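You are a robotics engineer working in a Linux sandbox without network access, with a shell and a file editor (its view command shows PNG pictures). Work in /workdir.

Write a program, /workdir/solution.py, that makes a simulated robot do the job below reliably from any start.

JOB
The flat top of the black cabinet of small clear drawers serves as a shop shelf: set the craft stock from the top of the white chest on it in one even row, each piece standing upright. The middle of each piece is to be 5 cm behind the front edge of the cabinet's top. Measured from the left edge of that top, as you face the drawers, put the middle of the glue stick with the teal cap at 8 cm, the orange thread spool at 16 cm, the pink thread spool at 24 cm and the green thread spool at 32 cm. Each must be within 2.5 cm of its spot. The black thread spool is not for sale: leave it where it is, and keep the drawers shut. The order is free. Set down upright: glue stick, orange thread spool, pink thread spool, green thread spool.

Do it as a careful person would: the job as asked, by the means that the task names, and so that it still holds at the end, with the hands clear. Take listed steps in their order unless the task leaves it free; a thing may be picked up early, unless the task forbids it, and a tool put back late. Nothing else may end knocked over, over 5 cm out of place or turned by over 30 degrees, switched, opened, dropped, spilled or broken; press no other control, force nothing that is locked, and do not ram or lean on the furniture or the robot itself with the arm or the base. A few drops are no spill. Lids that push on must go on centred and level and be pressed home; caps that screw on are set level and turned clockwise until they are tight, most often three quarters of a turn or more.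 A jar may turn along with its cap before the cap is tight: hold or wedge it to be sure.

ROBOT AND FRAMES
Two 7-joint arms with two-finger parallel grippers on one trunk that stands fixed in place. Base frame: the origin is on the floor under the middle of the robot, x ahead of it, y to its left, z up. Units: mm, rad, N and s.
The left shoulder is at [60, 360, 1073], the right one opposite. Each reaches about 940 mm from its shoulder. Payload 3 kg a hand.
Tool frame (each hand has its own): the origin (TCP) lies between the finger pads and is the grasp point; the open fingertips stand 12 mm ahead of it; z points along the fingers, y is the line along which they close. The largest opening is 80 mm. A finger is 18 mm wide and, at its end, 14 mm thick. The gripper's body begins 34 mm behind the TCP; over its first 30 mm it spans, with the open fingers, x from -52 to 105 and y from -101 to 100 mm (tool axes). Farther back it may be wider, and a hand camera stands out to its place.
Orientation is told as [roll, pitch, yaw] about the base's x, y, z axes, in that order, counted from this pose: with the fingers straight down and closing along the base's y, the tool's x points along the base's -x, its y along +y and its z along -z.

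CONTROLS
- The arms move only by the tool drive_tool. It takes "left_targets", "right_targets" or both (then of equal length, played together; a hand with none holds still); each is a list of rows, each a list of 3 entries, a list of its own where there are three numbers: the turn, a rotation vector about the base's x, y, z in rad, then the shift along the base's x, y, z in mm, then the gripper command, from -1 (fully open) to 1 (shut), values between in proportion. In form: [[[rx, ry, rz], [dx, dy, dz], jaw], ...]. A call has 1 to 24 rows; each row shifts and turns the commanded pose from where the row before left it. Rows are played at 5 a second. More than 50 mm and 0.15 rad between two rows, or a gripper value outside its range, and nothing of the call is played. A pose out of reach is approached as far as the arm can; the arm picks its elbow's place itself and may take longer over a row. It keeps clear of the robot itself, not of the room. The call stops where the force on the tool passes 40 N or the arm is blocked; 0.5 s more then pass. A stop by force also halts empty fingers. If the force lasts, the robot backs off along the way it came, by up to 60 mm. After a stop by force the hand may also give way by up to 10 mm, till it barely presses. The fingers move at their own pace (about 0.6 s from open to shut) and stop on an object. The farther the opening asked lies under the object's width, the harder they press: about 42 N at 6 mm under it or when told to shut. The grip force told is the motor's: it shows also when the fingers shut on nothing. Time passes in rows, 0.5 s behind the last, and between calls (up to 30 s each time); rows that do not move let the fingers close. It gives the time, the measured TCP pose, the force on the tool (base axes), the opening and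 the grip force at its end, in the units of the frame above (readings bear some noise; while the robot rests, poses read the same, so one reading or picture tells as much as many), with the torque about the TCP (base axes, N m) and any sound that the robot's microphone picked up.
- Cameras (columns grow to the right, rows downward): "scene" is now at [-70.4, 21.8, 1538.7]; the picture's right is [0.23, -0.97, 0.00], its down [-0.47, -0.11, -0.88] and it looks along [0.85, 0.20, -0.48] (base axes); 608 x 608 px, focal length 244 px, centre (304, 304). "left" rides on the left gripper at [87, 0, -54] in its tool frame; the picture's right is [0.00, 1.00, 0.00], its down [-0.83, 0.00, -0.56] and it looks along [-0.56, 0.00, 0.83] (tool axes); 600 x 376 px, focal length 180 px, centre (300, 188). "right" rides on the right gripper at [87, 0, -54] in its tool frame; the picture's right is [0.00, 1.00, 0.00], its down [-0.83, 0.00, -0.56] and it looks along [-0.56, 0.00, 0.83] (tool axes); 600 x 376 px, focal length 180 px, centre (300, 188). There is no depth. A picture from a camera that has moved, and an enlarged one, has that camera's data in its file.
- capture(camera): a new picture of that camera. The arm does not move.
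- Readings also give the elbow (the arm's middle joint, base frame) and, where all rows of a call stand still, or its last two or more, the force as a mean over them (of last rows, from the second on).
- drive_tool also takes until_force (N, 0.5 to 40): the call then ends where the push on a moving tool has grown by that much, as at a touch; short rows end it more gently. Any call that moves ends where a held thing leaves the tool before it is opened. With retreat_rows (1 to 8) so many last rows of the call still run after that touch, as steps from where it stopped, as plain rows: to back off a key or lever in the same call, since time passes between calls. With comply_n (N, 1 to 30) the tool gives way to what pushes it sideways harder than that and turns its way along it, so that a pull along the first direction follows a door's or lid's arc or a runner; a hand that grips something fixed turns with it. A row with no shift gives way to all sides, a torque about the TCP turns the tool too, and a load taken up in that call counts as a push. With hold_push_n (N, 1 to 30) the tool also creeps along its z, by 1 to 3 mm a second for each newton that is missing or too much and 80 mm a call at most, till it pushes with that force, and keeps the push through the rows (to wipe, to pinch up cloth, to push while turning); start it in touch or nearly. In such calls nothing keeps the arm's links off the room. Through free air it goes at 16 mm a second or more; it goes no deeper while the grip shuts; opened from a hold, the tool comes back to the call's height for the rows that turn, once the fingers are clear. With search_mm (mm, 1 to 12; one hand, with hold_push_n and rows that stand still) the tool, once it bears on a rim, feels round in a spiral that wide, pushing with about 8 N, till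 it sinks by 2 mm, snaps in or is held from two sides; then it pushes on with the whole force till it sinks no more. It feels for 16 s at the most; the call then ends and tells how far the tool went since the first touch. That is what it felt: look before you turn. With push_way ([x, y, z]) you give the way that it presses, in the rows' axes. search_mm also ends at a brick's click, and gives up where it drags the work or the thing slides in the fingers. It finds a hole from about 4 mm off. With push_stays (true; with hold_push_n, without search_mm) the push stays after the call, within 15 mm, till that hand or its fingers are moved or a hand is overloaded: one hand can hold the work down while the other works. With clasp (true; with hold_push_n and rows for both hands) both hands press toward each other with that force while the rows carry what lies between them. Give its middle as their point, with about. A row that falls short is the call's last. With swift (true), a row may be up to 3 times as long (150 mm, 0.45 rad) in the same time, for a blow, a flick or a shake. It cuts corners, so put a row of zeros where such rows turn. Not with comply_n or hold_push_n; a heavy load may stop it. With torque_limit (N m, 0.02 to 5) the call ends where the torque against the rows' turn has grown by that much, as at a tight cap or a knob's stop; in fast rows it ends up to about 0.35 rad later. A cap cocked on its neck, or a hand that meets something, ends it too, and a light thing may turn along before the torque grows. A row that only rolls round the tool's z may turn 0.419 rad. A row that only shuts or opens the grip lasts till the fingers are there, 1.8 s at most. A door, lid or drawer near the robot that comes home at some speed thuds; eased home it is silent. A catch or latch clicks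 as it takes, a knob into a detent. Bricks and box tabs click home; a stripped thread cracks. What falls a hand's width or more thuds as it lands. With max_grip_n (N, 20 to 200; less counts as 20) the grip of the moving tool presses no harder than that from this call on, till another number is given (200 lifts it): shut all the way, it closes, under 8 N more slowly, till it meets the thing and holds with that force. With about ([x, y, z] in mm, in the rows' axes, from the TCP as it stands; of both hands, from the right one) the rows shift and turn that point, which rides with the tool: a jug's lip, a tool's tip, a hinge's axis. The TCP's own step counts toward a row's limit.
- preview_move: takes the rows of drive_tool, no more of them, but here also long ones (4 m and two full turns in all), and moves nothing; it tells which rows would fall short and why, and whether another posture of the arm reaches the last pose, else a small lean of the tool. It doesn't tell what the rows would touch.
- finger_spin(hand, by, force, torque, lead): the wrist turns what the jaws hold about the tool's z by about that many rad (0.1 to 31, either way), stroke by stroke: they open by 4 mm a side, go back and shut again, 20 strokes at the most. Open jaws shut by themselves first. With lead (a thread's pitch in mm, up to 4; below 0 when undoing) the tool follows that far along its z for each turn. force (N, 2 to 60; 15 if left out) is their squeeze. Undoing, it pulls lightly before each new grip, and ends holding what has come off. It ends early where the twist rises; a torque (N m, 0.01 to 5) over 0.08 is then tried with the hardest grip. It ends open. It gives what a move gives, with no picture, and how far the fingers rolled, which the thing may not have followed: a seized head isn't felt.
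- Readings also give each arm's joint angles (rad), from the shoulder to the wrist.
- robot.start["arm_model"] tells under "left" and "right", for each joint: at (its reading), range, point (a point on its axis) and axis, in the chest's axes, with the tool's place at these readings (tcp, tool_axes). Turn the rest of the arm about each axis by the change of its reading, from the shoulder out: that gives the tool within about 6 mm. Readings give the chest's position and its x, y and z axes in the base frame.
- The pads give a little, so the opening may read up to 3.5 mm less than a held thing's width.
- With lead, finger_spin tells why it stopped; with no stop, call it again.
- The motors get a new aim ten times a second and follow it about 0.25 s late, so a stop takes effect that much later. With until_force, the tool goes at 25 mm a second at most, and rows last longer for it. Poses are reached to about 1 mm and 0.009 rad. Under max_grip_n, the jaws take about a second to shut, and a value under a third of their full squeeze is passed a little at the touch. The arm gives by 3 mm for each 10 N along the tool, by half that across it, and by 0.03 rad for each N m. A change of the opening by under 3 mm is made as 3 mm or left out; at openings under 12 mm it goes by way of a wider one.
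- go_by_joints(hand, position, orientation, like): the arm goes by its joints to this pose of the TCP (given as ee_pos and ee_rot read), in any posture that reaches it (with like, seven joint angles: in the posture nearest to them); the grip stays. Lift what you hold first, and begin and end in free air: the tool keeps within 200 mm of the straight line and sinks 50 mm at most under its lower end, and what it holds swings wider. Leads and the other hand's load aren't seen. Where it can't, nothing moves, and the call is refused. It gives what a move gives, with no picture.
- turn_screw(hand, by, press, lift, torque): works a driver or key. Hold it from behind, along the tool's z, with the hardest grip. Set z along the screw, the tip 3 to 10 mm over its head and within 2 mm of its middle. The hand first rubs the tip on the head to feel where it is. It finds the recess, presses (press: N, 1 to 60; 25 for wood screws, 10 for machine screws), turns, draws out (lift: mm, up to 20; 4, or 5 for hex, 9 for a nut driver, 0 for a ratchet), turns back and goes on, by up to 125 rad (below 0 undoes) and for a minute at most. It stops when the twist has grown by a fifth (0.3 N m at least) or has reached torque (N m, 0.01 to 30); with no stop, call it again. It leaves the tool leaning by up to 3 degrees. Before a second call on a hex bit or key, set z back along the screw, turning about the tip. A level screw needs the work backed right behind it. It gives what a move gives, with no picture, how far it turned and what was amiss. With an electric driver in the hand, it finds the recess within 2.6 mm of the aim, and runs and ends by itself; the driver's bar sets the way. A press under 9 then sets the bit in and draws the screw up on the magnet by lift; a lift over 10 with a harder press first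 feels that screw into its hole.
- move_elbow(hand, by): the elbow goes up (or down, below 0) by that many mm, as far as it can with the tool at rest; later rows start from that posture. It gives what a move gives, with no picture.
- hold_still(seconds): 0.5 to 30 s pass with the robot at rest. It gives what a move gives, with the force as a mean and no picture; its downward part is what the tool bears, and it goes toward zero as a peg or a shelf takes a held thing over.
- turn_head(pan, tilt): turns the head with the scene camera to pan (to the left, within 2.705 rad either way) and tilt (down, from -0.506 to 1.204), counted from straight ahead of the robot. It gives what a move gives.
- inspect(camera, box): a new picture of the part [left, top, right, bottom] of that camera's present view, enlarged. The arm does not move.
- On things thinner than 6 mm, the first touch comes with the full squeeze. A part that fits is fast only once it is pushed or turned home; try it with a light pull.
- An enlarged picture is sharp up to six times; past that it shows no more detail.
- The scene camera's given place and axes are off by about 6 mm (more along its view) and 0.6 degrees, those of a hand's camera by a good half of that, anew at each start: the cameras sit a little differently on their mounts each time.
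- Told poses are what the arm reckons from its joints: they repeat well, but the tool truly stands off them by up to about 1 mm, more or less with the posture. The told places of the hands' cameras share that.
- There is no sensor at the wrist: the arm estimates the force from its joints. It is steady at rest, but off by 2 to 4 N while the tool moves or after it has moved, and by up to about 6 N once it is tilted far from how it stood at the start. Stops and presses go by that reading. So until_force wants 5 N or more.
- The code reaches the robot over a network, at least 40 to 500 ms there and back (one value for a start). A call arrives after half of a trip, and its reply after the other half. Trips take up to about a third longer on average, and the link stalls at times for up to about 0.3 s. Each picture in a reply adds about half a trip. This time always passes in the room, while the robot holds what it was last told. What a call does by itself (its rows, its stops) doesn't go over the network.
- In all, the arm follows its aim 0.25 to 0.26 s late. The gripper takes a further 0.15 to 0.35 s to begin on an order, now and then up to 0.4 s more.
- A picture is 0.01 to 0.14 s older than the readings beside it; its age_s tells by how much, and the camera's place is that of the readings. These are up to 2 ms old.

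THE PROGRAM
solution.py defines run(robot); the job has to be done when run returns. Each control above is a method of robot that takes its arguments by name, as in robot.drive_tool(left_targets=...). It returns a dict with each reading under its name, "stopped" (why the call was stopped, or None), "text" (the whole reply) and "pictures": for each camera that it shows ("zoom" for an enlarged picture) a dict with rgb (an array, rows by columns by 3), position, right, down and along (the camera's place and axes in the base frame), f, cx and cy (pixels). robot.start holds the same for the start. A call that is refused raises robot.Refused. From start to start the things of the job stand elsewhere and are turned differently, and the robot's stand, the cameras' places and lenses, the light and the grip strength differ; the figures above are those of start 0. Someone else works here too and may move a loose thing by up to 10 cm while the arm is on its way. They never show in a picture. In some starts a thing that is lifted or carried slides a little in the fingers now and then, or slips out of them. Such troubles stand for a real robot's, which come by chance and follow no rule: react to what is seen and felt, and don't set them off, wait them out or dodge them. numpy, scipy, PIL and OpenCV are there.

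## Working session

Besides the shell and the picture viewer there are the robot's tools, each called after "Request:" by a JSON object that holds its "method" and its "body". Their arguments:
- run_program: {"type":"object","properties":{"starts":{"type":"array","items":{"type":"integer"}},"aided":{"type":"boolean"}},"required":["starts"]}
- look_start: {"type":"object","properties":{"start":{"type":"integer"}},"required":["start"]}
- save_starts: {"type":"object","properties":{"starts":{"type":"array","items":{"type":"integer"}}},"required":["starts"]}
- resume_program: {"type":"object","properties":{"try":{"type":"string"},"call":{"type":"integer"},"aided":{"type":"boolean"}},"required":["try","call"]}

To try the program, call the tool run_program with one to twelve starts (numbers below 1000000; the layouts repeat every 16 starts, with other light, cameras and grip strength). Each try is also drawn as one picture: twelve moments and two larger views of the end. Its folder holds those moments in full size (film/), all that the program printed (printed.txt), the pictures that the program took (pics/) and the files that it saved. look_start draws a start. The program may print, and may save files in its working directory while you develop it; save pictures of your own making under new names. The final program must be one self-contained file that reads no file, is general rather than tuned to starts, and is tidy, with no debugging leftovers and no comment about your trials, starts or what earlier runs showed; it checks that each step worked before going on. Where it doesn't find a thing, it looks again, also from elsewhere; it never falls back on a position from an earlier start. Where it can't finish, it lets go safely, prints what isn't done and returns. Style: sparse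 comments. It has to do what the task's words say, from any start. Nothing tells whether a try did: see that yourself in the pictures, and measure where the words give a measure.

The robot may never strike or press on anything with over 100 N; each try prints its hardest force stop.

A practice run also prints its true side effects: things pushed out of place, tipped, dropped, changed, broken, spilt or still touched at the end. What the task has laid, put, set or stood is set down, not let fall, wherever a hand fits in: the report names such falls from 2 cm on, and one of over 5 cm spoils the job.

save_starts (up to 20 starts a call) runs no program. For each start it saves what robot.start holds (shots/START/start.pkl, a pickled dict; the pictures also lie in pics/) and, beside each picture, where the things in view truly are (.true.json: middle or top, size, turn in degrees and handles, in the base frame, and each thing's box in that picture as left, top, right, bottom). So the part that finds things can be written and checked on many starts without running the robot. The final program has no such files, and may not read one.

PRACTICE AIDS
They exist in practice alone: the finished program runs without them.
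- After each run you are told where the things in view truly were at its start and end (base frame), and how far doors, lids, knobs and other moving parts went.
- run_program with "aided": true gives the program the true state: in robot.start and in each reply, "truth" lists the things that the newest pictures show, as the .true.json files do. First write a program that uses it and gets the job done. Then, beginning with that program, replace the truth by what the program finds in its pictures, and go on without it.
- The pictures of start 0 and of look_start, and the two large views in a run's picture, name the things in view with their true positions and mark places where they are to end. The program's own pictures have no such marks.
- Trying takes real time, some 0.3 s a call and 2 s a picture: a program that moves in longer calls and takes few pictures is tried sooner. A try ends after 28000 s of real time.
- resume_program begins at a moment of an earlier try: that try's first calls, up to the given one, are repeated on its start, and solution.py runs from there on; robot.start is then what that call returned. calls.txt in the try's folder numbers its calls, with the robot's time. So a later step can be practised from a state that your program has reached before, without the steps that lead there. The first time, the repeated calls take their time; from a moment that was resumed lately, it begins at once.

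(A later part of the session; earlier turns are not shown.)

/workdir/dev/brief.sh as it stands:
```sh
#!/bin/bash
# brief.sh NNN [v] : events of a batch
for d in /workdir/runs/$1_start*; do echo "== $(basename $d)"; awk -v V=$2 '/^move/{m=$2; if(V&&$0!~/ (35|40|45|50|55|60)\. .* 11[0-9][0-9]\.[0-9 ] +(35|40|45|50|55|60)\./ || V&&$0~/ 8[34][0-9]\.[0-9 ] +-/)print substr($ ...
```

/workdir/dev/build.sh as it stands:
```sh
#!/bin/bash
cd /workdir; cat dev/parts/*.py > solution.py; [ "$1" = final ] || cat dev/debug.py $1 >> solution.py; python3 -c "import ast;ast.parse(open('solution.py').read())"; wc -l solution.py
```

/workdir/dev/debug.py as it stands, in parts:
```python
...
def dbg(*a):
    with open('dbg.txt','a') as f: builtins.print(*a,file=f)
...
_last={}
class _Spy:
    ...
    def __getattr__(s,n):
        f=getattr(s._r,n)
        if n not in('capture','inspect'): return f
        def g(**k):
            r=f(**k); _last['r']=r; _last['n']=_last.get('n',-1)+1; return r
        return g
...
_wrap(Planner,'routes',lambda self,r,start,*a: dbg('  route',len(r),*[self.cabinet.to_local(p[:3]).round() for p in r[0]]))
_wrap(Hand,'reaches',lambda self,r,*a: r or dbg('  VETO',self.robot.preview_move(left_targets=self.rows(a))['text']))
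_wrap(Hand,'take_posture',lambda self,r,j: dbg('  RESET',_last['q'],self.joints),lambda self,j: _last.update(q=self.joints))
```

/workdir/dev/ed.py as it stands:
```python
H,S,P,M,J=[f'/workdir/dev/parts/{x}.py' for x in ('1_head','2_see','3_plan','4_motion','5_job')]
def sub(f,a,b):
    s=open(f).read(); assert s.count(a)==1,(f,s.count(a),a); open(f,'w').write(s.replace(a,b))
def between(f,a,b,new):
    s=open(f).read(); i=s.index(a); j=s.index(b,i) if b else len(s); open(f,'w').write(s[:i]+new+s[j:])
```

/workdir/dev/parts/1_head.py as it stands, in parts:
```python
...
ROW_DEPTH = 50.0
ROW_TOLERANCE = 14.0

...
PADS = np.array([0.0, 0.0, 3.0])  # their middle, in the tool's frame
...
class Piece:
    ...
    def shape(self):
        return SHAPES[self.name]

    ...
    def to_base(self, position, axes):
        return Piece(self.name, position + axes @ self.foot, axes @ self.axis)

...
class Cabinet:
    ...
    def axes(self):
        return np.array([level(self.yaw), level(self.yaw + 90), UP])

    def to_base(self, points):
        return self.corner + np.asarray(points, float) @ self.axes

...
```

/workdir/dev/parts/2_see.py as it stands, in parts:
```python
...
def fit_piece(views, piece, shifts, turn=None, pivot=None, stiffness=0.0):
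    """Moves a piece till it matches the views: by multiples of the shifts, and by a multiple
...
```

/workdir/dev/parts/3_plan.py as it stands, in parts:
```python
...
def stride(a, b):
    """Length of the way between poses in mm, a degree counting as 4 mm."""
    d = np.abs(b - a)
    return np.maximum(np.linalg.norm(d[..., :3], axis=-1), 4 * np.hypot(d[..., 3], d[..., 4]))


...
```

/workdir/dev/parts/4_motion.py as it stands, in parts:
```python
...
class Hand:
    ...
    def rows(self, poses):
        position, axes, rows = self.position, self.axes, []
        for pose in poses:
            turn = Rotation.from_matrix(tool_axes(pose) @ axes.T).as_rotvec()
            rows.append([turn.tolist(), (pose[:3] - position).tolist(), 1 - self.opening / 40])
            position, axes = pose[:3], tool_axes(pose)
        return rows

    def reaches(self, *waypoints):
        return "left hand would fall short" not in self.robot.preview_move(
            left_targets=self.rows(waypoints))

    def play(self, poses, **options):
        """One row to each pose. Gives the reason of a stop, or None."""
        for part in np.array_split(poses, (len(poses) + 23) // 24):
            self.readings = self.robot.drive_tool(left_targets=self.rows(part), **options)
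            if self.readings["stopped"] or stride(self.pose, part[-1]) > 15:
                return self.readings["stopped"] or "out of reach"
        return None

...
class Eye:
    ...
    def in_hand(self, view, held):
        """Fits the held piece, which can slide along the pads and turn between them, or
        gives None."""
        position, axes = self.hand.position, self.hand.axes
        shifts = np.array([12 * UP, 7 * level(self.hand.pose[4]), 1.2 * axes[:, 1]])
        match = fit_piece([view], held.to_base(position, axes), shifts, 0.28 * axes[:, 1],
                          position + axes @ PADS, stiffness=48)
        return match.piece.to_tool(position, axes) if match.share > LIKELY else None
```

Request:
{"method": "run_program", "body": {"starts": [4,8,9,10], "aided": true}}

```text
start 4: the program ran to its end; ended at 555 s after 299 calls; force stops 0; side effects: thread spool tipped; thread spool on the floor; picture: runs/023_start4/film.png
truly, at the start (base frame, mm): glue stick middle [684.0, 410.0, 861.0], turned -90.0 degrees; button cabinet top top [908.0, 250.0, 1120.0], turned -90.0 degrees; thread spool middle [709.0, 357.0, 841.0], turned 90.0 degrees; thread spool middle [647.0, 189.0, 841.0], turned -180.0 degrees; thread spool middle [675.0, 116.0, 841.0], turned 14.0 degrees; part-used ball of yarn middle [820.0, 40.0, 1561.0], turned 50.0 degrees
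truly, at the end (base frame, mm): glue stick middle [875.0, 371.0, 1161.0], turned -117.0 degrees; button cabinet top top [908.0, 250.0, 1120.0], turned -90.0 degrees; thread spool middle [876.0, 290.0, 1141.0], turned -19.0 degrees; thread spool middle [875.0, 210.0, 1141.0], turned 39.0 degrees; thread spool middle [859.0, -96.0, 14.0], turned 169.0 degrees; glue stick cap middle [875.0, 371.0, 1200.0], turned -117.0 degrees; top second button cabinet drawer middle [903.0, 298.0, 1068.0], slid to 0.0 (shut 0.0, open 125.0); top third button cabinet drawer middle [903.0, 201.0, 1068.0], slid to 0.0 (shut 0.0, open 125.0); top left button cabinet drawer middle [903.0, 395.0, 1068.0], slid to 0.0 (shut 0.0, open 125.0); second second button cabinet drawer middle [903.0, 298.0, 995.0], slid to 0.0 (shut 0.0, open 125.0); second third button cabinet drawer middle [903.0, 201.0, 995.0], slid to 0.0 (shut 0.0, open 125.0); top right button cabinet drawer middle [903.0, 104.0, 1068.0], slid to 0.0 (shut 0.0, open 125.0); second left button cabinet drawer middle [903.0, 395.0, 995.0], slid to 0.0 (shut 0.0, open 125.0); second right button cabinet drawer middle [903.0, 104.0, 995.0], slid to 0.0 (shut 0.0, open 125.0); third second button cabinet drawer middle [903.0, 298.0, 922.0], slid to 0.0 (shut 0.0, open 125.0); third third button cabinet drawer middle [903.0, 201.0, 922.0], slid to 0.0 (shut 0.0, open 125.0)
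truly, parts that move: pattern book front half turns from 0 (shut) to 180 (open) degrees: -0 at the start, -0 to -0 on the way, -0 at the end; top second button cabinet drawer slides from 0 (shut) to 125 (open) mm: 0 at the start, 0 to 0 on the way, 0 at the end; top third button cabinet drawer slides from 0 (shut) to 125 (open) mm: 0 at the start, 0 to 0 on the way, 0 at the end; top left button cabinet drawer slides from 0 (shut) to 125 (open) mm: 0 at the start, 0 to 0 on the way, 0 at the end; top right button cabinet drawer slides from 0 (shut) to 125 (open) mm: 0 at the start, 0 to 0 on the way, 0 at the end; second second button cabinet drawer slides from 0 (shut) to 125 (open) mm: 0 at the start, 0 to 0 on the way, 0 at the end; second third button cabinet drawer slides from 0 (shut) to 125 (open) mm: 0 at the start, 0 to 0 on the way, 0 at the end; second left button cabinet drawer slides from 0 (shut) to 125 (open) mm: 0 at the start, 0 to 0 on the way, 0 at the end
dropped on purpose
dropped on purpose
dropped on purpose
dropped on purpose
the hand stopped on its way: stopped in row 1 (left hand): the held thing left the tool; t
Not done: the green thread spool was not found.

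start 8: the program ran to its end; ended at 554 s after 355 calls; force stops 0; side effects: glue was dropped, not set down; thread spool was dropped, not set down; picture: runs/023_start8/film.png
truly, at the start (base frame, mm): glue stick middle [722.0, 410.0, 861.0], turned -90.0 degrees; button cabinet top top [958.0, 250.0, 1120.0], turned -90.0 degrees; thread spool middle [736.0, 346.0, 841.0], turned 165.0 degrees; thread spool middle [627.0, 166.0, 841.0], turned -138.0 degrees; thread spool middle [833.0, 88.0, 841.0], turned -40.0 degrees
truly, at the end (base frame, mm): glue stick middle [934.0, 369.0, 1161.0], turned -168.0 degrees; button cabinet top top [958.0, 250.0, 1120.0], turned -90.0 degrees; thread spool middle [924.0, 291.0, 1141.0], turned 92.0 degrees; thread spool middle [926.0, 210.0, 1141.0], turned 170.0 degrees; thread spool middle [926.0, 130.0, 1141.0], turned 9.0 degrees; glue stick cap middle [934.0, 369.0, 1200.0], turned -168.0 degrees; top second button cabinet drawer middle [953.0, 299.0, 1068.0], slid to 0.0 (shut 0.0, open 125.0); top third button cabinet drawer middle [953.0, 202.0, 1068.0], slid to 0.0 (shut 0.0, open 125.0); top left button cabinet drawer middle [953.0, 396.0, 1068.0], slid to 0.0 (shut 0.0, open 125.0); second second button cabinet drawer middle [953.0, 299.0, 995.0], slid to 0.0 (shut 0.0, open 125.0); second third button cabinet drawer middle [953.0, 202.0, 995.0], slid to 0.0 (shut 0.0, open 125.0); top right button cabinet drawer middle [953.0, 105.0, 1068.0], slid to 0.0 (shut 0.0, open 125.0); second left button cabinet drawer middle [953.0, 396.0, 995.0], slid to 0.0 (shut 0.0, open 125.0); second right button cabinet drawer middle [953.0, 105.0, 995.0], slid to 0.0 (shut 0.0, open 125.0);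 third second button cabinet drawer middle [953.0, 299.0, 922.0], slid to 0.0 (shut 0.0, open 125.0); third third button cabinet drawer middle [953.0, 202.0, 922.0], slid to 0.0 (shut 0.0, open 125.0)
truly, parts that move: pattern book front half turns from 0 (shut) to 180 (open) degrees: -0 at the start, -0 to -0 on the way, -0 at the end; top second button cabinet drawer slides from 0 (shut) to 125 (open) mm: 0 at the start, 0 to 0 on the way, 0 at the end; top third button cabinet drawer slides from 0 (shut) to 125 (open) mm: 0 at the start, 0 to 0 on the way, 0 at the end; top left button cabinet drawer slides from 0 (shut) to 125 (open) mm: 0 at the start, 0 to 0 on the way, 0 at the end; top right button cabinet drawer slides from 0 (shut) to 125 (open) mm: 0 at the start, 0 to 0 on the way, 0 at the end; second second button cabinet drawer slides from 0 (shut) to 125 (open) mm: 0 at the start, 0 to 0 on the way, 0 at the end; second third button cabinet drawer slides from 0 (shut) to 125 (open) mm: 0 at the start, 0 to 0 on the way, 0 at the end; second left button cabinet drawer slides from 0 (shut) to 125 (open) mm: 0 at the start, 0 to 0 on the way, 0 at the end
dropped on purpose
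dropped on purpose
dropped on purpose
dropped on purpose
the glue stick is not where it was
the glue stick slid in the fingers
the glue stick has shifted
the glue stick slid in the fingers

start 9: the program ran to its end; ended at 483 s after 273 calls; force stops 0; side effects: none; picture: runs/023_start9/film.png
truly, at the start (base frame, mm): glue stick middle [585.0, 360.0, 861.0], turned -90.0 degrees; button cabinet top top [908.0, 200.0, 1120.0], turned -90.0 degrees; thread spool middle [666.0, 272.0, 841.0], turned 18.0 degrees; thread spool middle [597.0, 79.0, 841.0], turned -8.0 degrees; thread spool middle [742.0, 39.0, 841.0], turned -123.0 degrees; part-used ball of yarn middle [820.0, -10.0, 1561.0], turned 50.0 degrees; knitting pattern book middle [875.0, 200.0, 1543.0], turned -90.0 degrees; pattern book front half middle [875.0, 200.0, 1549.0], turned to -0.0 degrees (shut 0.0, open 180.0)
truly, at the end (base frame, mm): glue stick middle [878.0, 319.0, 1161.0], turned -128.0 degrees; button cabinet top top [908.0, 200.0, 1120.0], turned -90.0 degrees; thread spool middle [878.0, 240.0, 1141.0], turned -44.0 degrees; thread spool middle [880.0, 160.0, 1141.0], turned -22.0 degrees; thread spool middle [877.0, 81.0, 1141.0], turned 22.0 degrees; glue stick cap middle [878.0, 319.0, 1200.0], turned -128.0 degrees; top second button cabinet drawer middle [903.0, 249.0, 1068.0], slid to 0.0 (shut 0.0, open 125.0); top third button cabinet drawer middle [903.0, 152.0, 1068.0], slid to 0.0 (shut 0.0, open 125.0); top left button cabinet drawer middle [903.0, 346.0, 1068.0], slid to 0.0 (shut 0.0, open 125.0); second second button cabinet drawer middle [903.0, 249.0, 995.0], slid to 0.0 (shut 0.0, open 125.0); second third button cabinet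 drawer middle [903.0, 152.0, 995.0], slid to 0.0 (shut 0.0, open 125.0); top right button cabinet drawer middle [903.0, 55.0, 1068.0], slid to 0.0 (shut 0.0, open 125.0); second left button cabinet drawer middle [903.0, 346.0, 995.0], slid to 0.0 (shut 0.0, open 125.0); second right button cabinet drawer middle [903.0, 55.0, 995.0], slid to 0.0 (shut 0.0, open 125.0); third second button cabinet drawer middle [903.0, 249.0, 922.0], slid to 0.0 (shut 0.0, open 125.0); third third button cabinet drawer middle [903.0, 152.0, 922.0], slid to 0.0 (shut 0.0, open 125.0)
truly, parts that move: pattern book front half turns from 0 (shut) to 180 (open) degrees: -0 at the start, -0 to -0 on the way, -0 at the end; top third button cabinet drawer slides from 0 (shut) to 125 (open) mm: 0 at the start, 0 to 0 on the way, 0 at the end; top second button cabinet drawer slides from 0 (shut) to 125 (open) mm: 0 at the start, 0 to 0 on the way, 0 at the end; top right button cabinet drawer slides from 0 (shut) to 125 (open) mm: 0 at the start, 0 to 0 on the way, 0 at the end; top left button cabinet drawer slides from 0 (shut) to 125 (open) mm: 0 at the start, 0 to 0 on the way, 0 at the end; second second button cabinet drawer slides from 0 (shut) to 125 (open) mm: 0 at the start, 0 to 0 on the way, 0 at the end; second third button cabinet drawer slides from 0 (shut) to 125 (open) mm: 0 at the start, 0 to 0 on the way, 0 at the end; second left button cabinet drawer slides from 0 (shut) to 125 (open) mm: 0 at the start, 0 to 0 on the way, 0 at the end
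dropped on purpose
dropped on purpose
dropped on purpose
dropped on purpose
the green thread spool has shifted

start 10: the program ran to its end; ended at 420 s after 243 calls; force stops 0; side effects: thread spool tipped; thread spool on the floor; thread spool was dropped, not set down; picture: runs/023_start10/film.png
truly, at the start (base frame, mm): glue stick middle [648.0, 327.0, 861.0], turned -90.0 degrees; button cabinet top top [908.0, 200.0, 1120.0], turned -90.0 degrees; thread spool middle [719.0, 295.0, 841.0], turned -105.0 degrees; thread spool middle [680.0, 111.0, 841.0], turned -126.0 degrees; thread spool middle [600.0, 58.0, 841.0], turned 85.0 degrees; part-used ball of yarn middle [820.0, -10.0, 1561.0], turned 50.0 degrees
truly, at the end (base frame, mm): glue stick middle [878.0, 320.0, 1161.0], turned -121.0 degrees; button cabinet top top [908.0, 200.0, 1120.0], turned -90.0 degrees; thread spool middle [876.0, 161.0, 1141.0], turned 138.0 degrees; thread spool middle [879.0, 79.0, 1141.0], turned 78.0 degrees; glue stick cap middle [878.0, 320.0, 1200.0], turned -121.0 degrees; top second button cabinet drawer middle [903.0, 248.0, 1068.0], slid to 0.0 (shut 0.0, open 125.0); top third button cabinet drawer middle [903.0, 151.0, 1068.0], slid to 0.0 (shut 0.0, open 125.0); top left button cabinet drawer middle [903.0, 345.0, 1068.0], slid to 0.0 (shut 0.0, open 125.0); second second button cabinet drawer middle [903.0, 248.0, 995.0], slid to 0.0 (shut 0.0, open 125.0); second third button cabinet drawer middle [903.0, 151.0, 995.0], slid to 0.0 (shut 0.0, open 125.0); top right button cabinet drawer middle [903.0, 54.0, 1068.0], slid to 0.0 (shut 0.0, open 125.0); second left button cabinet drawer middle [903.0, 345.0, 995.0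], slid to 0.0 (shut 0.0, open 125.0); second right button cabinet drawer middle [903.0, 54.0, 995.0], slid to 0.0 (shut 0.0, open 125.0); third second button cabinet drawer middle [903.0, 248.0, 922.0], slid to 0.0 (shut 0.0, open 125.0); third third button cabinet drawer middle [903.0, 151.0, 922.0], slid to 0.0 (shut 0.0, open 125.0); third left button cabinet drawer middle [903.0, 345.0, 922.0], slid to 0.0 (shut 0.0, open 125.0)
truly, parts that move: pattern book front half turns from 0 (shut) to 180 (open) degrees: -0 at the start, -0 to -0 on the way, -0 at the end; top third button cabinet drawer slides from 0 (shut) to 125 (open) mm: 0 at the start, 0 to 0 on the way, 0 at the end; top second button cabinet drawer slides from 0 (shut) to 125 (open) mm: 0 at the start, 0 to 0 on the way, 0 at the end; top left button cabinet drawer slides from 0 (shut) to 125 (open) mm: 0 at the start, 0 to 0 on the way, 0 at the end; top right button cabinet drawer slides from 0 (shut) to 125 (open) mm: 0 at the start, 0 to 0 on the way, 0 at the end; second second button cabinet drawer slides from 0 (shut) to 125 (open) mm: 0 at the start, 0 to 0 on the way, 0 at the end; second third button cabinet drawer slides from 0 (shut) to 125 (open) mm: 0 at the start, 0 to 0 on the way, 0 at the end; second left button cabinet drawer slides from 0 (shut) to 125 (open) mm: 0 at the start, 0 to 0 on the way, 0 at the end
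dropped on purpose
dropped on purpose
dropped on purpose
dropped on purpose
Not done: the orange thread spool was not found.
```

```bash
cd /workdir && dev/brief.sh 023 v; grep -h RESET runs/023*/dbg.txt | head -20
```

```text
== 023_start10
DROP gre [-191 -337 101] [ 44 -17]
DROP pin [-125 -273 84] [45 -5]
LIES thr [-153 -344 16] 90 | seen pin [-152 -345] -116 z-0
DROP glu [-75 -80 196] [55 0]
DROP ora [-100 -160 140] [45 -7]
LIES thr [-484 -343 -804] 90 | seen
LIES thr [ -49 -438 16] 90 | seen pin [ -47 -441] -118 z0
move pink room 5 10 [778 -39 836 50 -27] [666 209 836 0 225 ] t282
 VETO left hand would fall short: row 4, 5 (row 4: joint 7 at its end (1 is at the shoulder); short by 84 mm and 0 rad; anot
move pink room 6 14 [665 213 837 -35 136] [ 872 161 1143 55 -15 ] t345
move none t390
move none t418
!! Not done: the orange was not found.
== 023_start4
DROP pin [-104 -245 130] [45 -5]
LIES thr [-116 -290 13] 90 | seen pin [-116 -290] -111 z-0
DROP ora [-121 -121 66] [45 43]
LIES thr [-111 -130 13] 90 | seen ora [-112 -130] -49 z0
DROP glu [-84 -75 164] [55 10]
DROP gre [ -97 -323 86] [34 5]
LIES thr [-198 -276 13] 90 | seen pin [-198 -275] -99 z-0
LIES thr [ 31 -546 -807] 90 | seen
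move pink room 7 16 [627 168 839 50 81 ] [626 198 850 -30 -15 ] t279
move orange room 11 11 [713 319 841 0 222] [666 258 841 0 90 ] t367
orange STOP stopped in row 1 (left hand): the held thing left the t [690 289 866 0 157] 0 
LIES thr [-131 -153 13] 90 | seen ora [-133 -153] -111 z0
move orange room 7 15 [691 291 839 50 69 ] [667 261 849 -35 60 ] t441
move none t523
move none t554
!! Not done: the green was not found.
== 023_start8
DROP gre [ -64 -335 160] [55 -9]
LIES thr [-203 -190 11] 90 | seen gre [-204 -189] -111 z-0
DROP pin [-193 -268 51] [45 -2]
DROP ora [ -84 -152 133] [45 6]
DROP glu [-107 -64 210] [55 11]
LIES glu [-91 -42 10] 90 | seen glu [-91 -38] 58 z0
move green room 7 16 [669 255 841 50 70] [676 259 852 -30 -15 ] t277
move glue stick room 9 9 [775 398 841 0 207] [731 260 841 0 0 ] t360
 VETO left hand would fall short: row 2, 3, 4, 5 (row 2: joint 7 at its end (1 is at the shoulder); short by 57 mm and 0 ra
!! the glue stick is not where it was
LIES glu [-149 -191 10] 90 | seen glu [-154 -191] -180 z0
move glue stick room 5 18 [712 259 840 -35 180] [ 919 371 1178 55 0 ] t427
 VETO left hand would fall short: row 4, 5 (row 4: joint 7 at its end (1 is at the shoulder); short by 45 mm and 0 rad; anoth
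 VETO left hand would fall short: row 4, 5 (row 4: joint 7 at its end (1 is at the shoulder); short by 45 mm and 0 rad; anoth
 VETO left hand would fall short: row 4, 5 (row 4: joint 7 at its end (1 is at the shoulder); short by 45 mm and 0 rad; anoth
 VETO left hand would fall short: row 4, 5 (row 4: joint 7 at its end (1 is at the shoulder); short by 31 mm and 0 rad; anoth
 VETO left hand would fall short: row 4, 5 (row 4: joint 7 at its end (1 is at the shoulder); short by 31 mm and 0 rad; anoth
 VETO left hand would fall short: row 4, 5 (row 4: joint 7 at its end (1 is at the shoulder); short by 31 mm and 0 rad; anoth
 VETO left hand would fall short: row 2, 3, 4, 5 (row 2: joint 7 at its end (1 is at the shoulder); short by 9 mm and 0 rad
 VETO left hand would fall short: row 5 (row 5: joint 5, 6 at its end (1 is at the shoulder); short by 134 mm and 0 rad; anot
 VETO left hand would fall short: row 4, 5 (row 4: joint 7 at its end (1 is at the shoulder); short by 61 mm and 0 rad; anoth
 VETO left hand would fall short: row 5 (row 5: joint 5, 6 at its end (1 is at the shoulder); short by 134 mm and 0 rad; anot
 VETO left hand would fall short: row 5 (row 5: joint 5, 6 at its end (1 is at the shoulder); short by 134 mm and 0 rad; anot
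 VETO left hand would fall short: row 5 (row 5: joint 5, 6 at its end (1 is at the shoulder); short by 134 mm and 0 rad; anot
!! the glue stick slid in the fingers
!! the glue stick has shifted
!! the glue stick slid in the fingers
move none t536
move none t548
== 023_start9
DROP gre [ -75 -319 83] [ 45 -22]
LIES thr [-102 -322 16] 90 | seen gre [-101 -323] -1 z0
DROP pin [-148 -276 146] [ 45 -15]
LIES thr [-160 -335 16] 90 | seen pin [-158 -337] -105 z-0
DROP ora [-142 -139 51] [45 37]
DROP glu [-203 -50 134] [54 22]
move green room 8 8 [730 75 837 20 -0] [666 238 837 20 180 ] t316
!! the green has shifted
move green room 6 14 [722 76 837 -35 183] [ 874 81 1143 55 -22] t332
 VETO left hand would fall short: row 2, 3, 4, 5 (row 2: joint 7 at its end (1 is at the shoulder); short by 26 mm and 0 ra
move pink room 6 15 [669 56 836 50 74] [669 210 845 -35 60 ] t384
move none t464
move none t476
  RESET [-0.5 -0.5  0.7  2.2  0.3  0.8 -3.1] [ 0.4 -0.4 -0.1  2.2 -0.3  0.8 -2.7]
  RESET [-0.3 -0.4  0.5  2.2  0.1  0.8 -3. ] [ 0.4 -0.4 -0.1  2.2 -0.3  0.8 -2.7]
  RESET [-0.2 -0.4  0.4  2.2  0.1  0.8 -2.9] [ 0.4 -0.4 -0.1  2.2 -0.3  0.8 -2.7]
  RESET [-0.3 -0.5  0.5  2.3  0.2  0.8 -3.1] [ 0.5 -0.4 -0.2  2.2 -0.3  0.8 -2.8]
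  RESET [-0.6 -0.6  0.7  2.2  0.4  0.8 -3.2] [ 0.4 -0.4 -0.2  2.2 -0.3  0.8 -2.8]
  RESET [-1.9  0.7  2.3  2.2 -0.8  1.1 -2.4] [ 0.5 -0.4 -0.2  2.2 -0.3  0.8 -2.8]
  RESET [-0.3 -0.5  0.5  2.2  0.2  0.8 -3.1] [ 0.4 -0.4 -0.2  2.2 -0.3  0.8 -2.8]
  RESET [-0.3 -0.5  0.4  2.3  0.2  0.8 -3.1] [ 0.5 -0.4 -0.2  2.2 -0.3  0.8 -2.8]
  RESET [-0.5 -0.3  0.6  2.1  0.2  0.8 -3.1] [ 0.3 -0.3 -0.1  2.1 -0.2  0.8 -2.9]
  RESET [-0.6 -0.4  0.7  2.1  0.2  0.8 -3.1] [ 0.3 -0.3 -0.1  2.1 -0.2  0.8 -2.9]
  RESET [-0.8 -0.5  0.9  2.1  0.4  0.8 -3.3] [ 0.3 -0.3 -0.1  2.1 -0.2  0.8 -2.9]
  RESET [-0.8 -0.4  0.8  2.1  0.4  0.8 -3.2] [ 0.3 -0.3 -0.1  2.1 -0.1  0.8 -2.9]
  RESET [-0.7 -0.4  0.8  2.1  0.3  0.8 -3.2] [ 0.3 -0.3 -0.1  2.1 -0.1  0.8 -2.9]
  RESET [-0.2 -0.4  0.5  2.2  0.1  0.8 -2.9] [ 0.4 -0.4 -0.1  2.2 -0.3  0.8 -2.7]
  RESET [-0.2 -0.4  0.4  2.2  0.1  0.8 -2.9] [ 0.4 -0.4 -0.1  2.2 -0.3  0.8 -2.7]
  RESET [-0.4 -0.5  0.6  2.2  0.2  0.8 -3. ] [ 0.4 -0.4 -0.1  2.2 -0.3  0.8 -2.7]
  RESET [-0.2 -0.4  0.4  2.2  0.1  0.8 -2.9] [ 0.4 -0.4 -0.1  2.2 -0.3  0.8 -2.7]
  RESET [-0.2 -0.4  0.4  2.2  0.   0.8 -2.9] [ 0.4 -0.4 -0.1  2.2 -0.3  0.8 -2.7]
```

```bash
cd /workdir && sed -n '/move glue stick room 9 9/,/move none/p' runs/023_start8/dbg.txt | grep -v -e VETO -e survey -e RESET | cut -c1-190; sed -n '/move orange thread spool room 11 11/,/STOP/p' runs/023_start4/dbg.txt | grep -v -e VETO -e survey -e RESET | cut -c1-190; grep -B2 '!! the green' runs/023_start9/dbg.txt | cut -c1-190
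```

```text
move glue stick room 9 9 [775.8 398.9 841.    0.  207.9] [731.3 260.  841.    0.    0. ] t360
  look#56 t375 [776. 400. 961.   0. 208.] w72.1 glu [786.  411.8 835. ] [54. 84.  0.] true [784.0, 408.0, 833.0] tilt 90 intool [-11.1   3.9 127.9]
  look#57 t376 [777. 399. 901.   0. 208.] w72.1 glu [785.4 411.5 835. ] [54. 84.  0.] true [784.0, 408.0, 833.0] tilt 90 intool [-10.1   4.8  68.3]
  look#58 t378 [777. 398. 841.  -0. 207.] w72.1 glu [785.4 411.5 835. ] [54. 84.  0.] true [784.0, 408.0, 833.0] tilt 90 intool [-10.3   5.6   8.1]
  route 1 [ -98.  -52. -162.] [-170. -180.   60.] [-170. -180.   60.] [-145. -190. -162.]
  look#59 t400 [732. 260. 961.  -0.   0.] w23.8 glu [716.1 259.9 954.7] [-100.   -0.    0.] held ang 0 true [727.0, 259.0, 952.0] tilt 90 intool [-4.6  1.   8.6]
  look#60 t402 [731. 260. 866.   0.  -0.] w23.8 glu [715.7 260.  859.8] [-100.    1.   -0.] held ang 0 true [727.0, 259.0, 857.0] tilt 90 intool [-4.2  0.9  8.8]
  touch [ 0.6 -0.7 -0.1] [0.1, 1.5, 0.9]
  look#61 t406 [732. 259. 841.   0.  -0.] w23.8 glu [716.4 259.4 834.9] [-100.    1.   -0.] held ang 0 true [727.0, 259.0, 833.0] tilt 90 intool [-4.9  0.3  7.9]
  look#62 t410 [730. 260. 900.   0.  -0.] w51.6 glu [715.8 260.  835. ] [-100.    0.    0.] true [727.0, 259.0, 833.0] tilt 90 intool [-3.5  1.4 67.5]
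!! the glue stick is not where it was
LIES glu [-149. -191.   10.] 90 | seen glu [-154. -191.] -180 z0
move glue stick room 5 18 [712.1 259.2 840.5 -35.  180.5] [ 919.8  371.1 1178.6   55.     0. ] t427
  look#66 t444 [712. 260. 961. -35. 181.] w51.6 glu [722.7 259.2 835. ] [-100.    0.    0.] true [727.0, 259.0, 833.0] tilt 90 intool [ 61.2  -0.7 113.9]
  look#67 t445 [712. 258. 900. -35. 180.] w51.6 glu [722.7 259.2 835. ] [-100.    0.    0.] true [727.0, 259.0, 833.0] tilt 90 intool [26.3  0.3 63.4]
  look#68 t448 [712. 259. 841. -35. 180.] w51.6 glu [722.7 259.2 835. ] [-100.    0.    0.] true [727.0, 259.0, 833.0] tilt 90 intool [-7.6 -0.5 14.7]
  route 26 [-163. -191. -219.] [-163. -191. -219.] [-100.  -80.   -4.] [-100.  -80.   72.]
  look#69 t466 [ 775.  370. 1194.   55.   -0.] w24.0 glu [ 780.6  370.5 1183.8] [  0.   0. 100.] held ang 0 true [783.0, 370.0, 1179.0] tilt 0 intool [-7.7  0.4 15. ]
  look#70 t469 [ 920.  371. 1195.   55.   -0.] w24.0 glu [ 925.6  370.7 1185.1] [ -0.  -1. 100.] held ang 0 true [929.0, 370.0, 1181.0] tilt 1 intool [-6.6  0.7 15.5]
  touch [ 0.1  0.5 -2.6] [0.5, -0.8, 3.2]
  look#71 t473 [ 920.  372. 1176.   55.   -0.] w24.0 glu [ 922.1  371.4 1170.2] [13.  0. 99.] held ang 8 true [928.0, 371.0, 1162.0] tilt 1 intool [-6.8  0.6 14.7]
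!! the glue stick slid in the fingers
  route 2 [-75. -80.  68.] [-75. -80.  68.] [-75. -80.  68.] [-75. -80.  68.]
  look#72 t478 [ 801.  370. 1190.   60.    0.] w24.0 glu [ 803.4  370.2 1184.6] [  5.  -0. 100.] held ang 0 true [810.0, 370.0, 1177.0] tilt 5 intool [-6.8  0.4 14.7]
  look#73 t481 [ 925.  372. 1191.   60.   -0.] w24.0 glu [ 927.3  371.3 1185.3] [  4.   0. 100.] held ang 0 true [934.0, 371.0, 1177.0] tilt 6 intool [-7.4  0.4 15.1]
  touch [-0.1 -0.1  1.9] [-0.2, -0.4, 3.2]
  look#74 t484 [ 924.  371. 1176.   60.   -0.] w24.0 glu [ 927.2  370.9 1170.7] [  4.   0. 100.] held ang 0 true [934.0, 371.0, 1162.0] tilt 6 intool [-7.7  0.  15.4]
  look#75 t488 [ 873.  371. 1204.   60.   -0.] w51.8 glu [ 939.7  371.8 1168.3] [  0.   0. 100.] true [942.0, 371.0, 1161.0] tilt 0 intool [-2.9 -0.1 81.4]
!! the glue stick has shifted
move glue stick room 18 18 [ 937.3  371.8 1178.6   55.     0. ] [ 922.8  371.1 1178.6   55.     0. ] t492
  look#76 t502 [ 800.  372. 1195.   55.   -0.] w51.8 glu [ 937.   372.1 1168.3] [  0.   0. 100.] true [942.0, 371.0, 1161.0] tilt 0 intool [ 53.9   0.5 135.8]
  look#77 t504 [ 886.  372. 1213.   55.   -0.] w51.8 glu [ 941.1  371.9 1168.3] [  0.   0. 100.] true [942.0, 371.0, 1161.0] tilt 0 intool [-10.4   0.7  76.1]
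  look#78 t507 [ 938.  372. 1179.   55.   -0.] w51.8 glu [ 942.2  371.8 1168.3] [  0.   0. 100.] true [942.0, 371.0, 1161.0] tilt 0 intool [-12.6   1.2  13.2]
  route 2 [-75. -80.  72.] [-75. -80.  72.] [-75. -80.  72.] [-75. -80.  72.]
  look#79 t514 [ 800.  371. 1194.   55.    0.] w24.3 glu [ 802.6  370.8 1184. ] [ -0.  -0. 100.] held ang 0 true [804.0, 370.0, 1177.0] tilt 1 intool [-11.9   0.9  13.1]
  look#80 t516 [ 923.  370. 1195.   55.   -0.] w24.3 glu [ 922.4  371.1 1186.1] [11. -0. 99.] held ang 6 true [927.0, 369.0, 1178.0] tilt 1 intool [-11.8   1.5  12.8]
!! the glue stick slid in the fingers
  route 2 [-75. -81.  71.] [-75. -81.  71.] [-75. -81.  71.] [-75. -81.  71.]
  look#81 t521 [ 800.  370. 1194.   60.    0.] w24.3 glu [ 800.2  370.1 1184.6] [  2.   0. 100.] held ang 0 true [805.0, 369.0, 1177.0] tilt 5 intool [-11.9   0.6  12.4]
  look#82 t524 [ 926.  370. 1194.   60.    0.] w24.0 glu [ 926.3  370.8 1184.7] [  2.  -1. 100.] held ang 0 true [931.0, 369.0, 1177.0] tilt 5 intool [-12.1   1.3  12.3]
  touch [0.3 0.4 1.6] [-0.6, -1.1, 3.4]
  look#83 t527 [ 927.  371. 1179.   60.   -0.] w24.3 glu [ 926.7  371.5 1170.2] [  2.   0. 100.] held ang 0 true [932.0, 370.0, 1162.0] tilt 5 intool [-12.2   0.9  13.1]
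  look#84 t531 [ 874.  370. 1208.   60.   -0.] w52.1 glu [ 931.9  369.5 1168.3] [  0.   0. 100.] true [934.0, 369.0, 1161.0] tilt 0 intool [-10.5   1.2  75.2]
move none t536
move orange thread spool room 11 11 [713.4 319.6 841.    0.  222.3] [666.  258.9 841.    0.   90. ] t367
  look#51 t388 [714. 320. 961.  -0. 222.] w72.0 ora [714.8 318.5 835. ] [ 67. -74.   0.] true [715.0, 319.0, 834.0] tilt 90 intool [  0.1  -1.6 127.2]
  look#52 t390 [714. 319. 901.  -0. 222.] w72.0 ora [714.5 318.8 835. ] [ 69. -72.   0.] true [715.0, 319.0, 834.0] tilt 90 intool [-0.3 -0.7 66.9]
  look#53 t393 [715. 319. 841.  -0. 222.] w72.0 ora [714.5 318.8 835. ] [ 69. -72.   0.] true [715.0, 319.0, 834.0] tilt 90 intool [-0.1 -0.4  7.2]
  route 37 [-111. -130. -255.] [-111. -130. -255.] [-160. -190. -255.] [-160. -190. -255.]
  STOP stopped in row 1 (left hand): the held thing left the tool; the commanded pose is now the measured one [690.9 289.  866.8   0.  157.4] 0.0 [ 0.5  0.6 -0.4  1.9  0.3  0.8 -0.5]
  RESET [-0.2 -0.4  0.4  2.2  0.1  0.8 -2.9] [ 0.4 -0.4 -0.1  2.2 -0.3  0.8 -2.7]
  look#46 t328 [731.  75. 957.  20.  -0.] w51.8 gre [726.5  76.5 831.7] [-100.   -6.   -0.] true [727.0, 77.0, 834.0] tilt 90 intool [-45.1  -1.3 114.9]
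!! the green thread spool has shifted
```

```bash
cd /workdir && cat > /tmp/e.py <<'E'
import sys; sys.path.insert(0,'/workdir/dev')
from ed import *
between(M,"    def reaches(self","    def play(self",'''    def reaches(self, *waypoints):
        stops = [self.pose, *waypoints]
        poses = [pose for here, there in zip(stops, stops[1:])
                 for pose in np.linspace(here, there, int(stride(here, there) / 120) + 2)[1:]]
        reply = self.robot.preview_move(left_targets=self.rows(poses[:24]))
        return "left hand would fall short" not in reply

''')
sub(M,'''        match = fit_piece([view], held.to_base(position, axes), shifts, 0.28 * axes[:, 1],
                          position + axes @ PADS, stiffness=48)
''','''        turn = np.radians(1.25 * held.shape.lean) * axes[:, 1]
        match = fit_piece([view], held.to_base(position, axes), shifts, turn,
                          position + axes @ PADS, stiffness=48)
''')
sub(H,"ROW_TOLERANCE = 14.0","ROW_TOLERANCE = 17.0")
D='/workdir/dev/debug.py'
sub(D,"r or dbg('  VETO',self.robot.preview_move(left_targets=self.rows(a))['text']))","r or dbg('  VETO',_last['pv']))")
sub(D,"        if n not in('capture','inspect'): return f\n","""        if n=='preview_move':
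            def h(**k):
                r=f(**k); _last['pv']=r['text']; return r
            return h
        if n not in('capture','inspect'): return f
""")
E
python3 /tmp/e.py; dev/build.sh
```

```text
1409 solution.py
```

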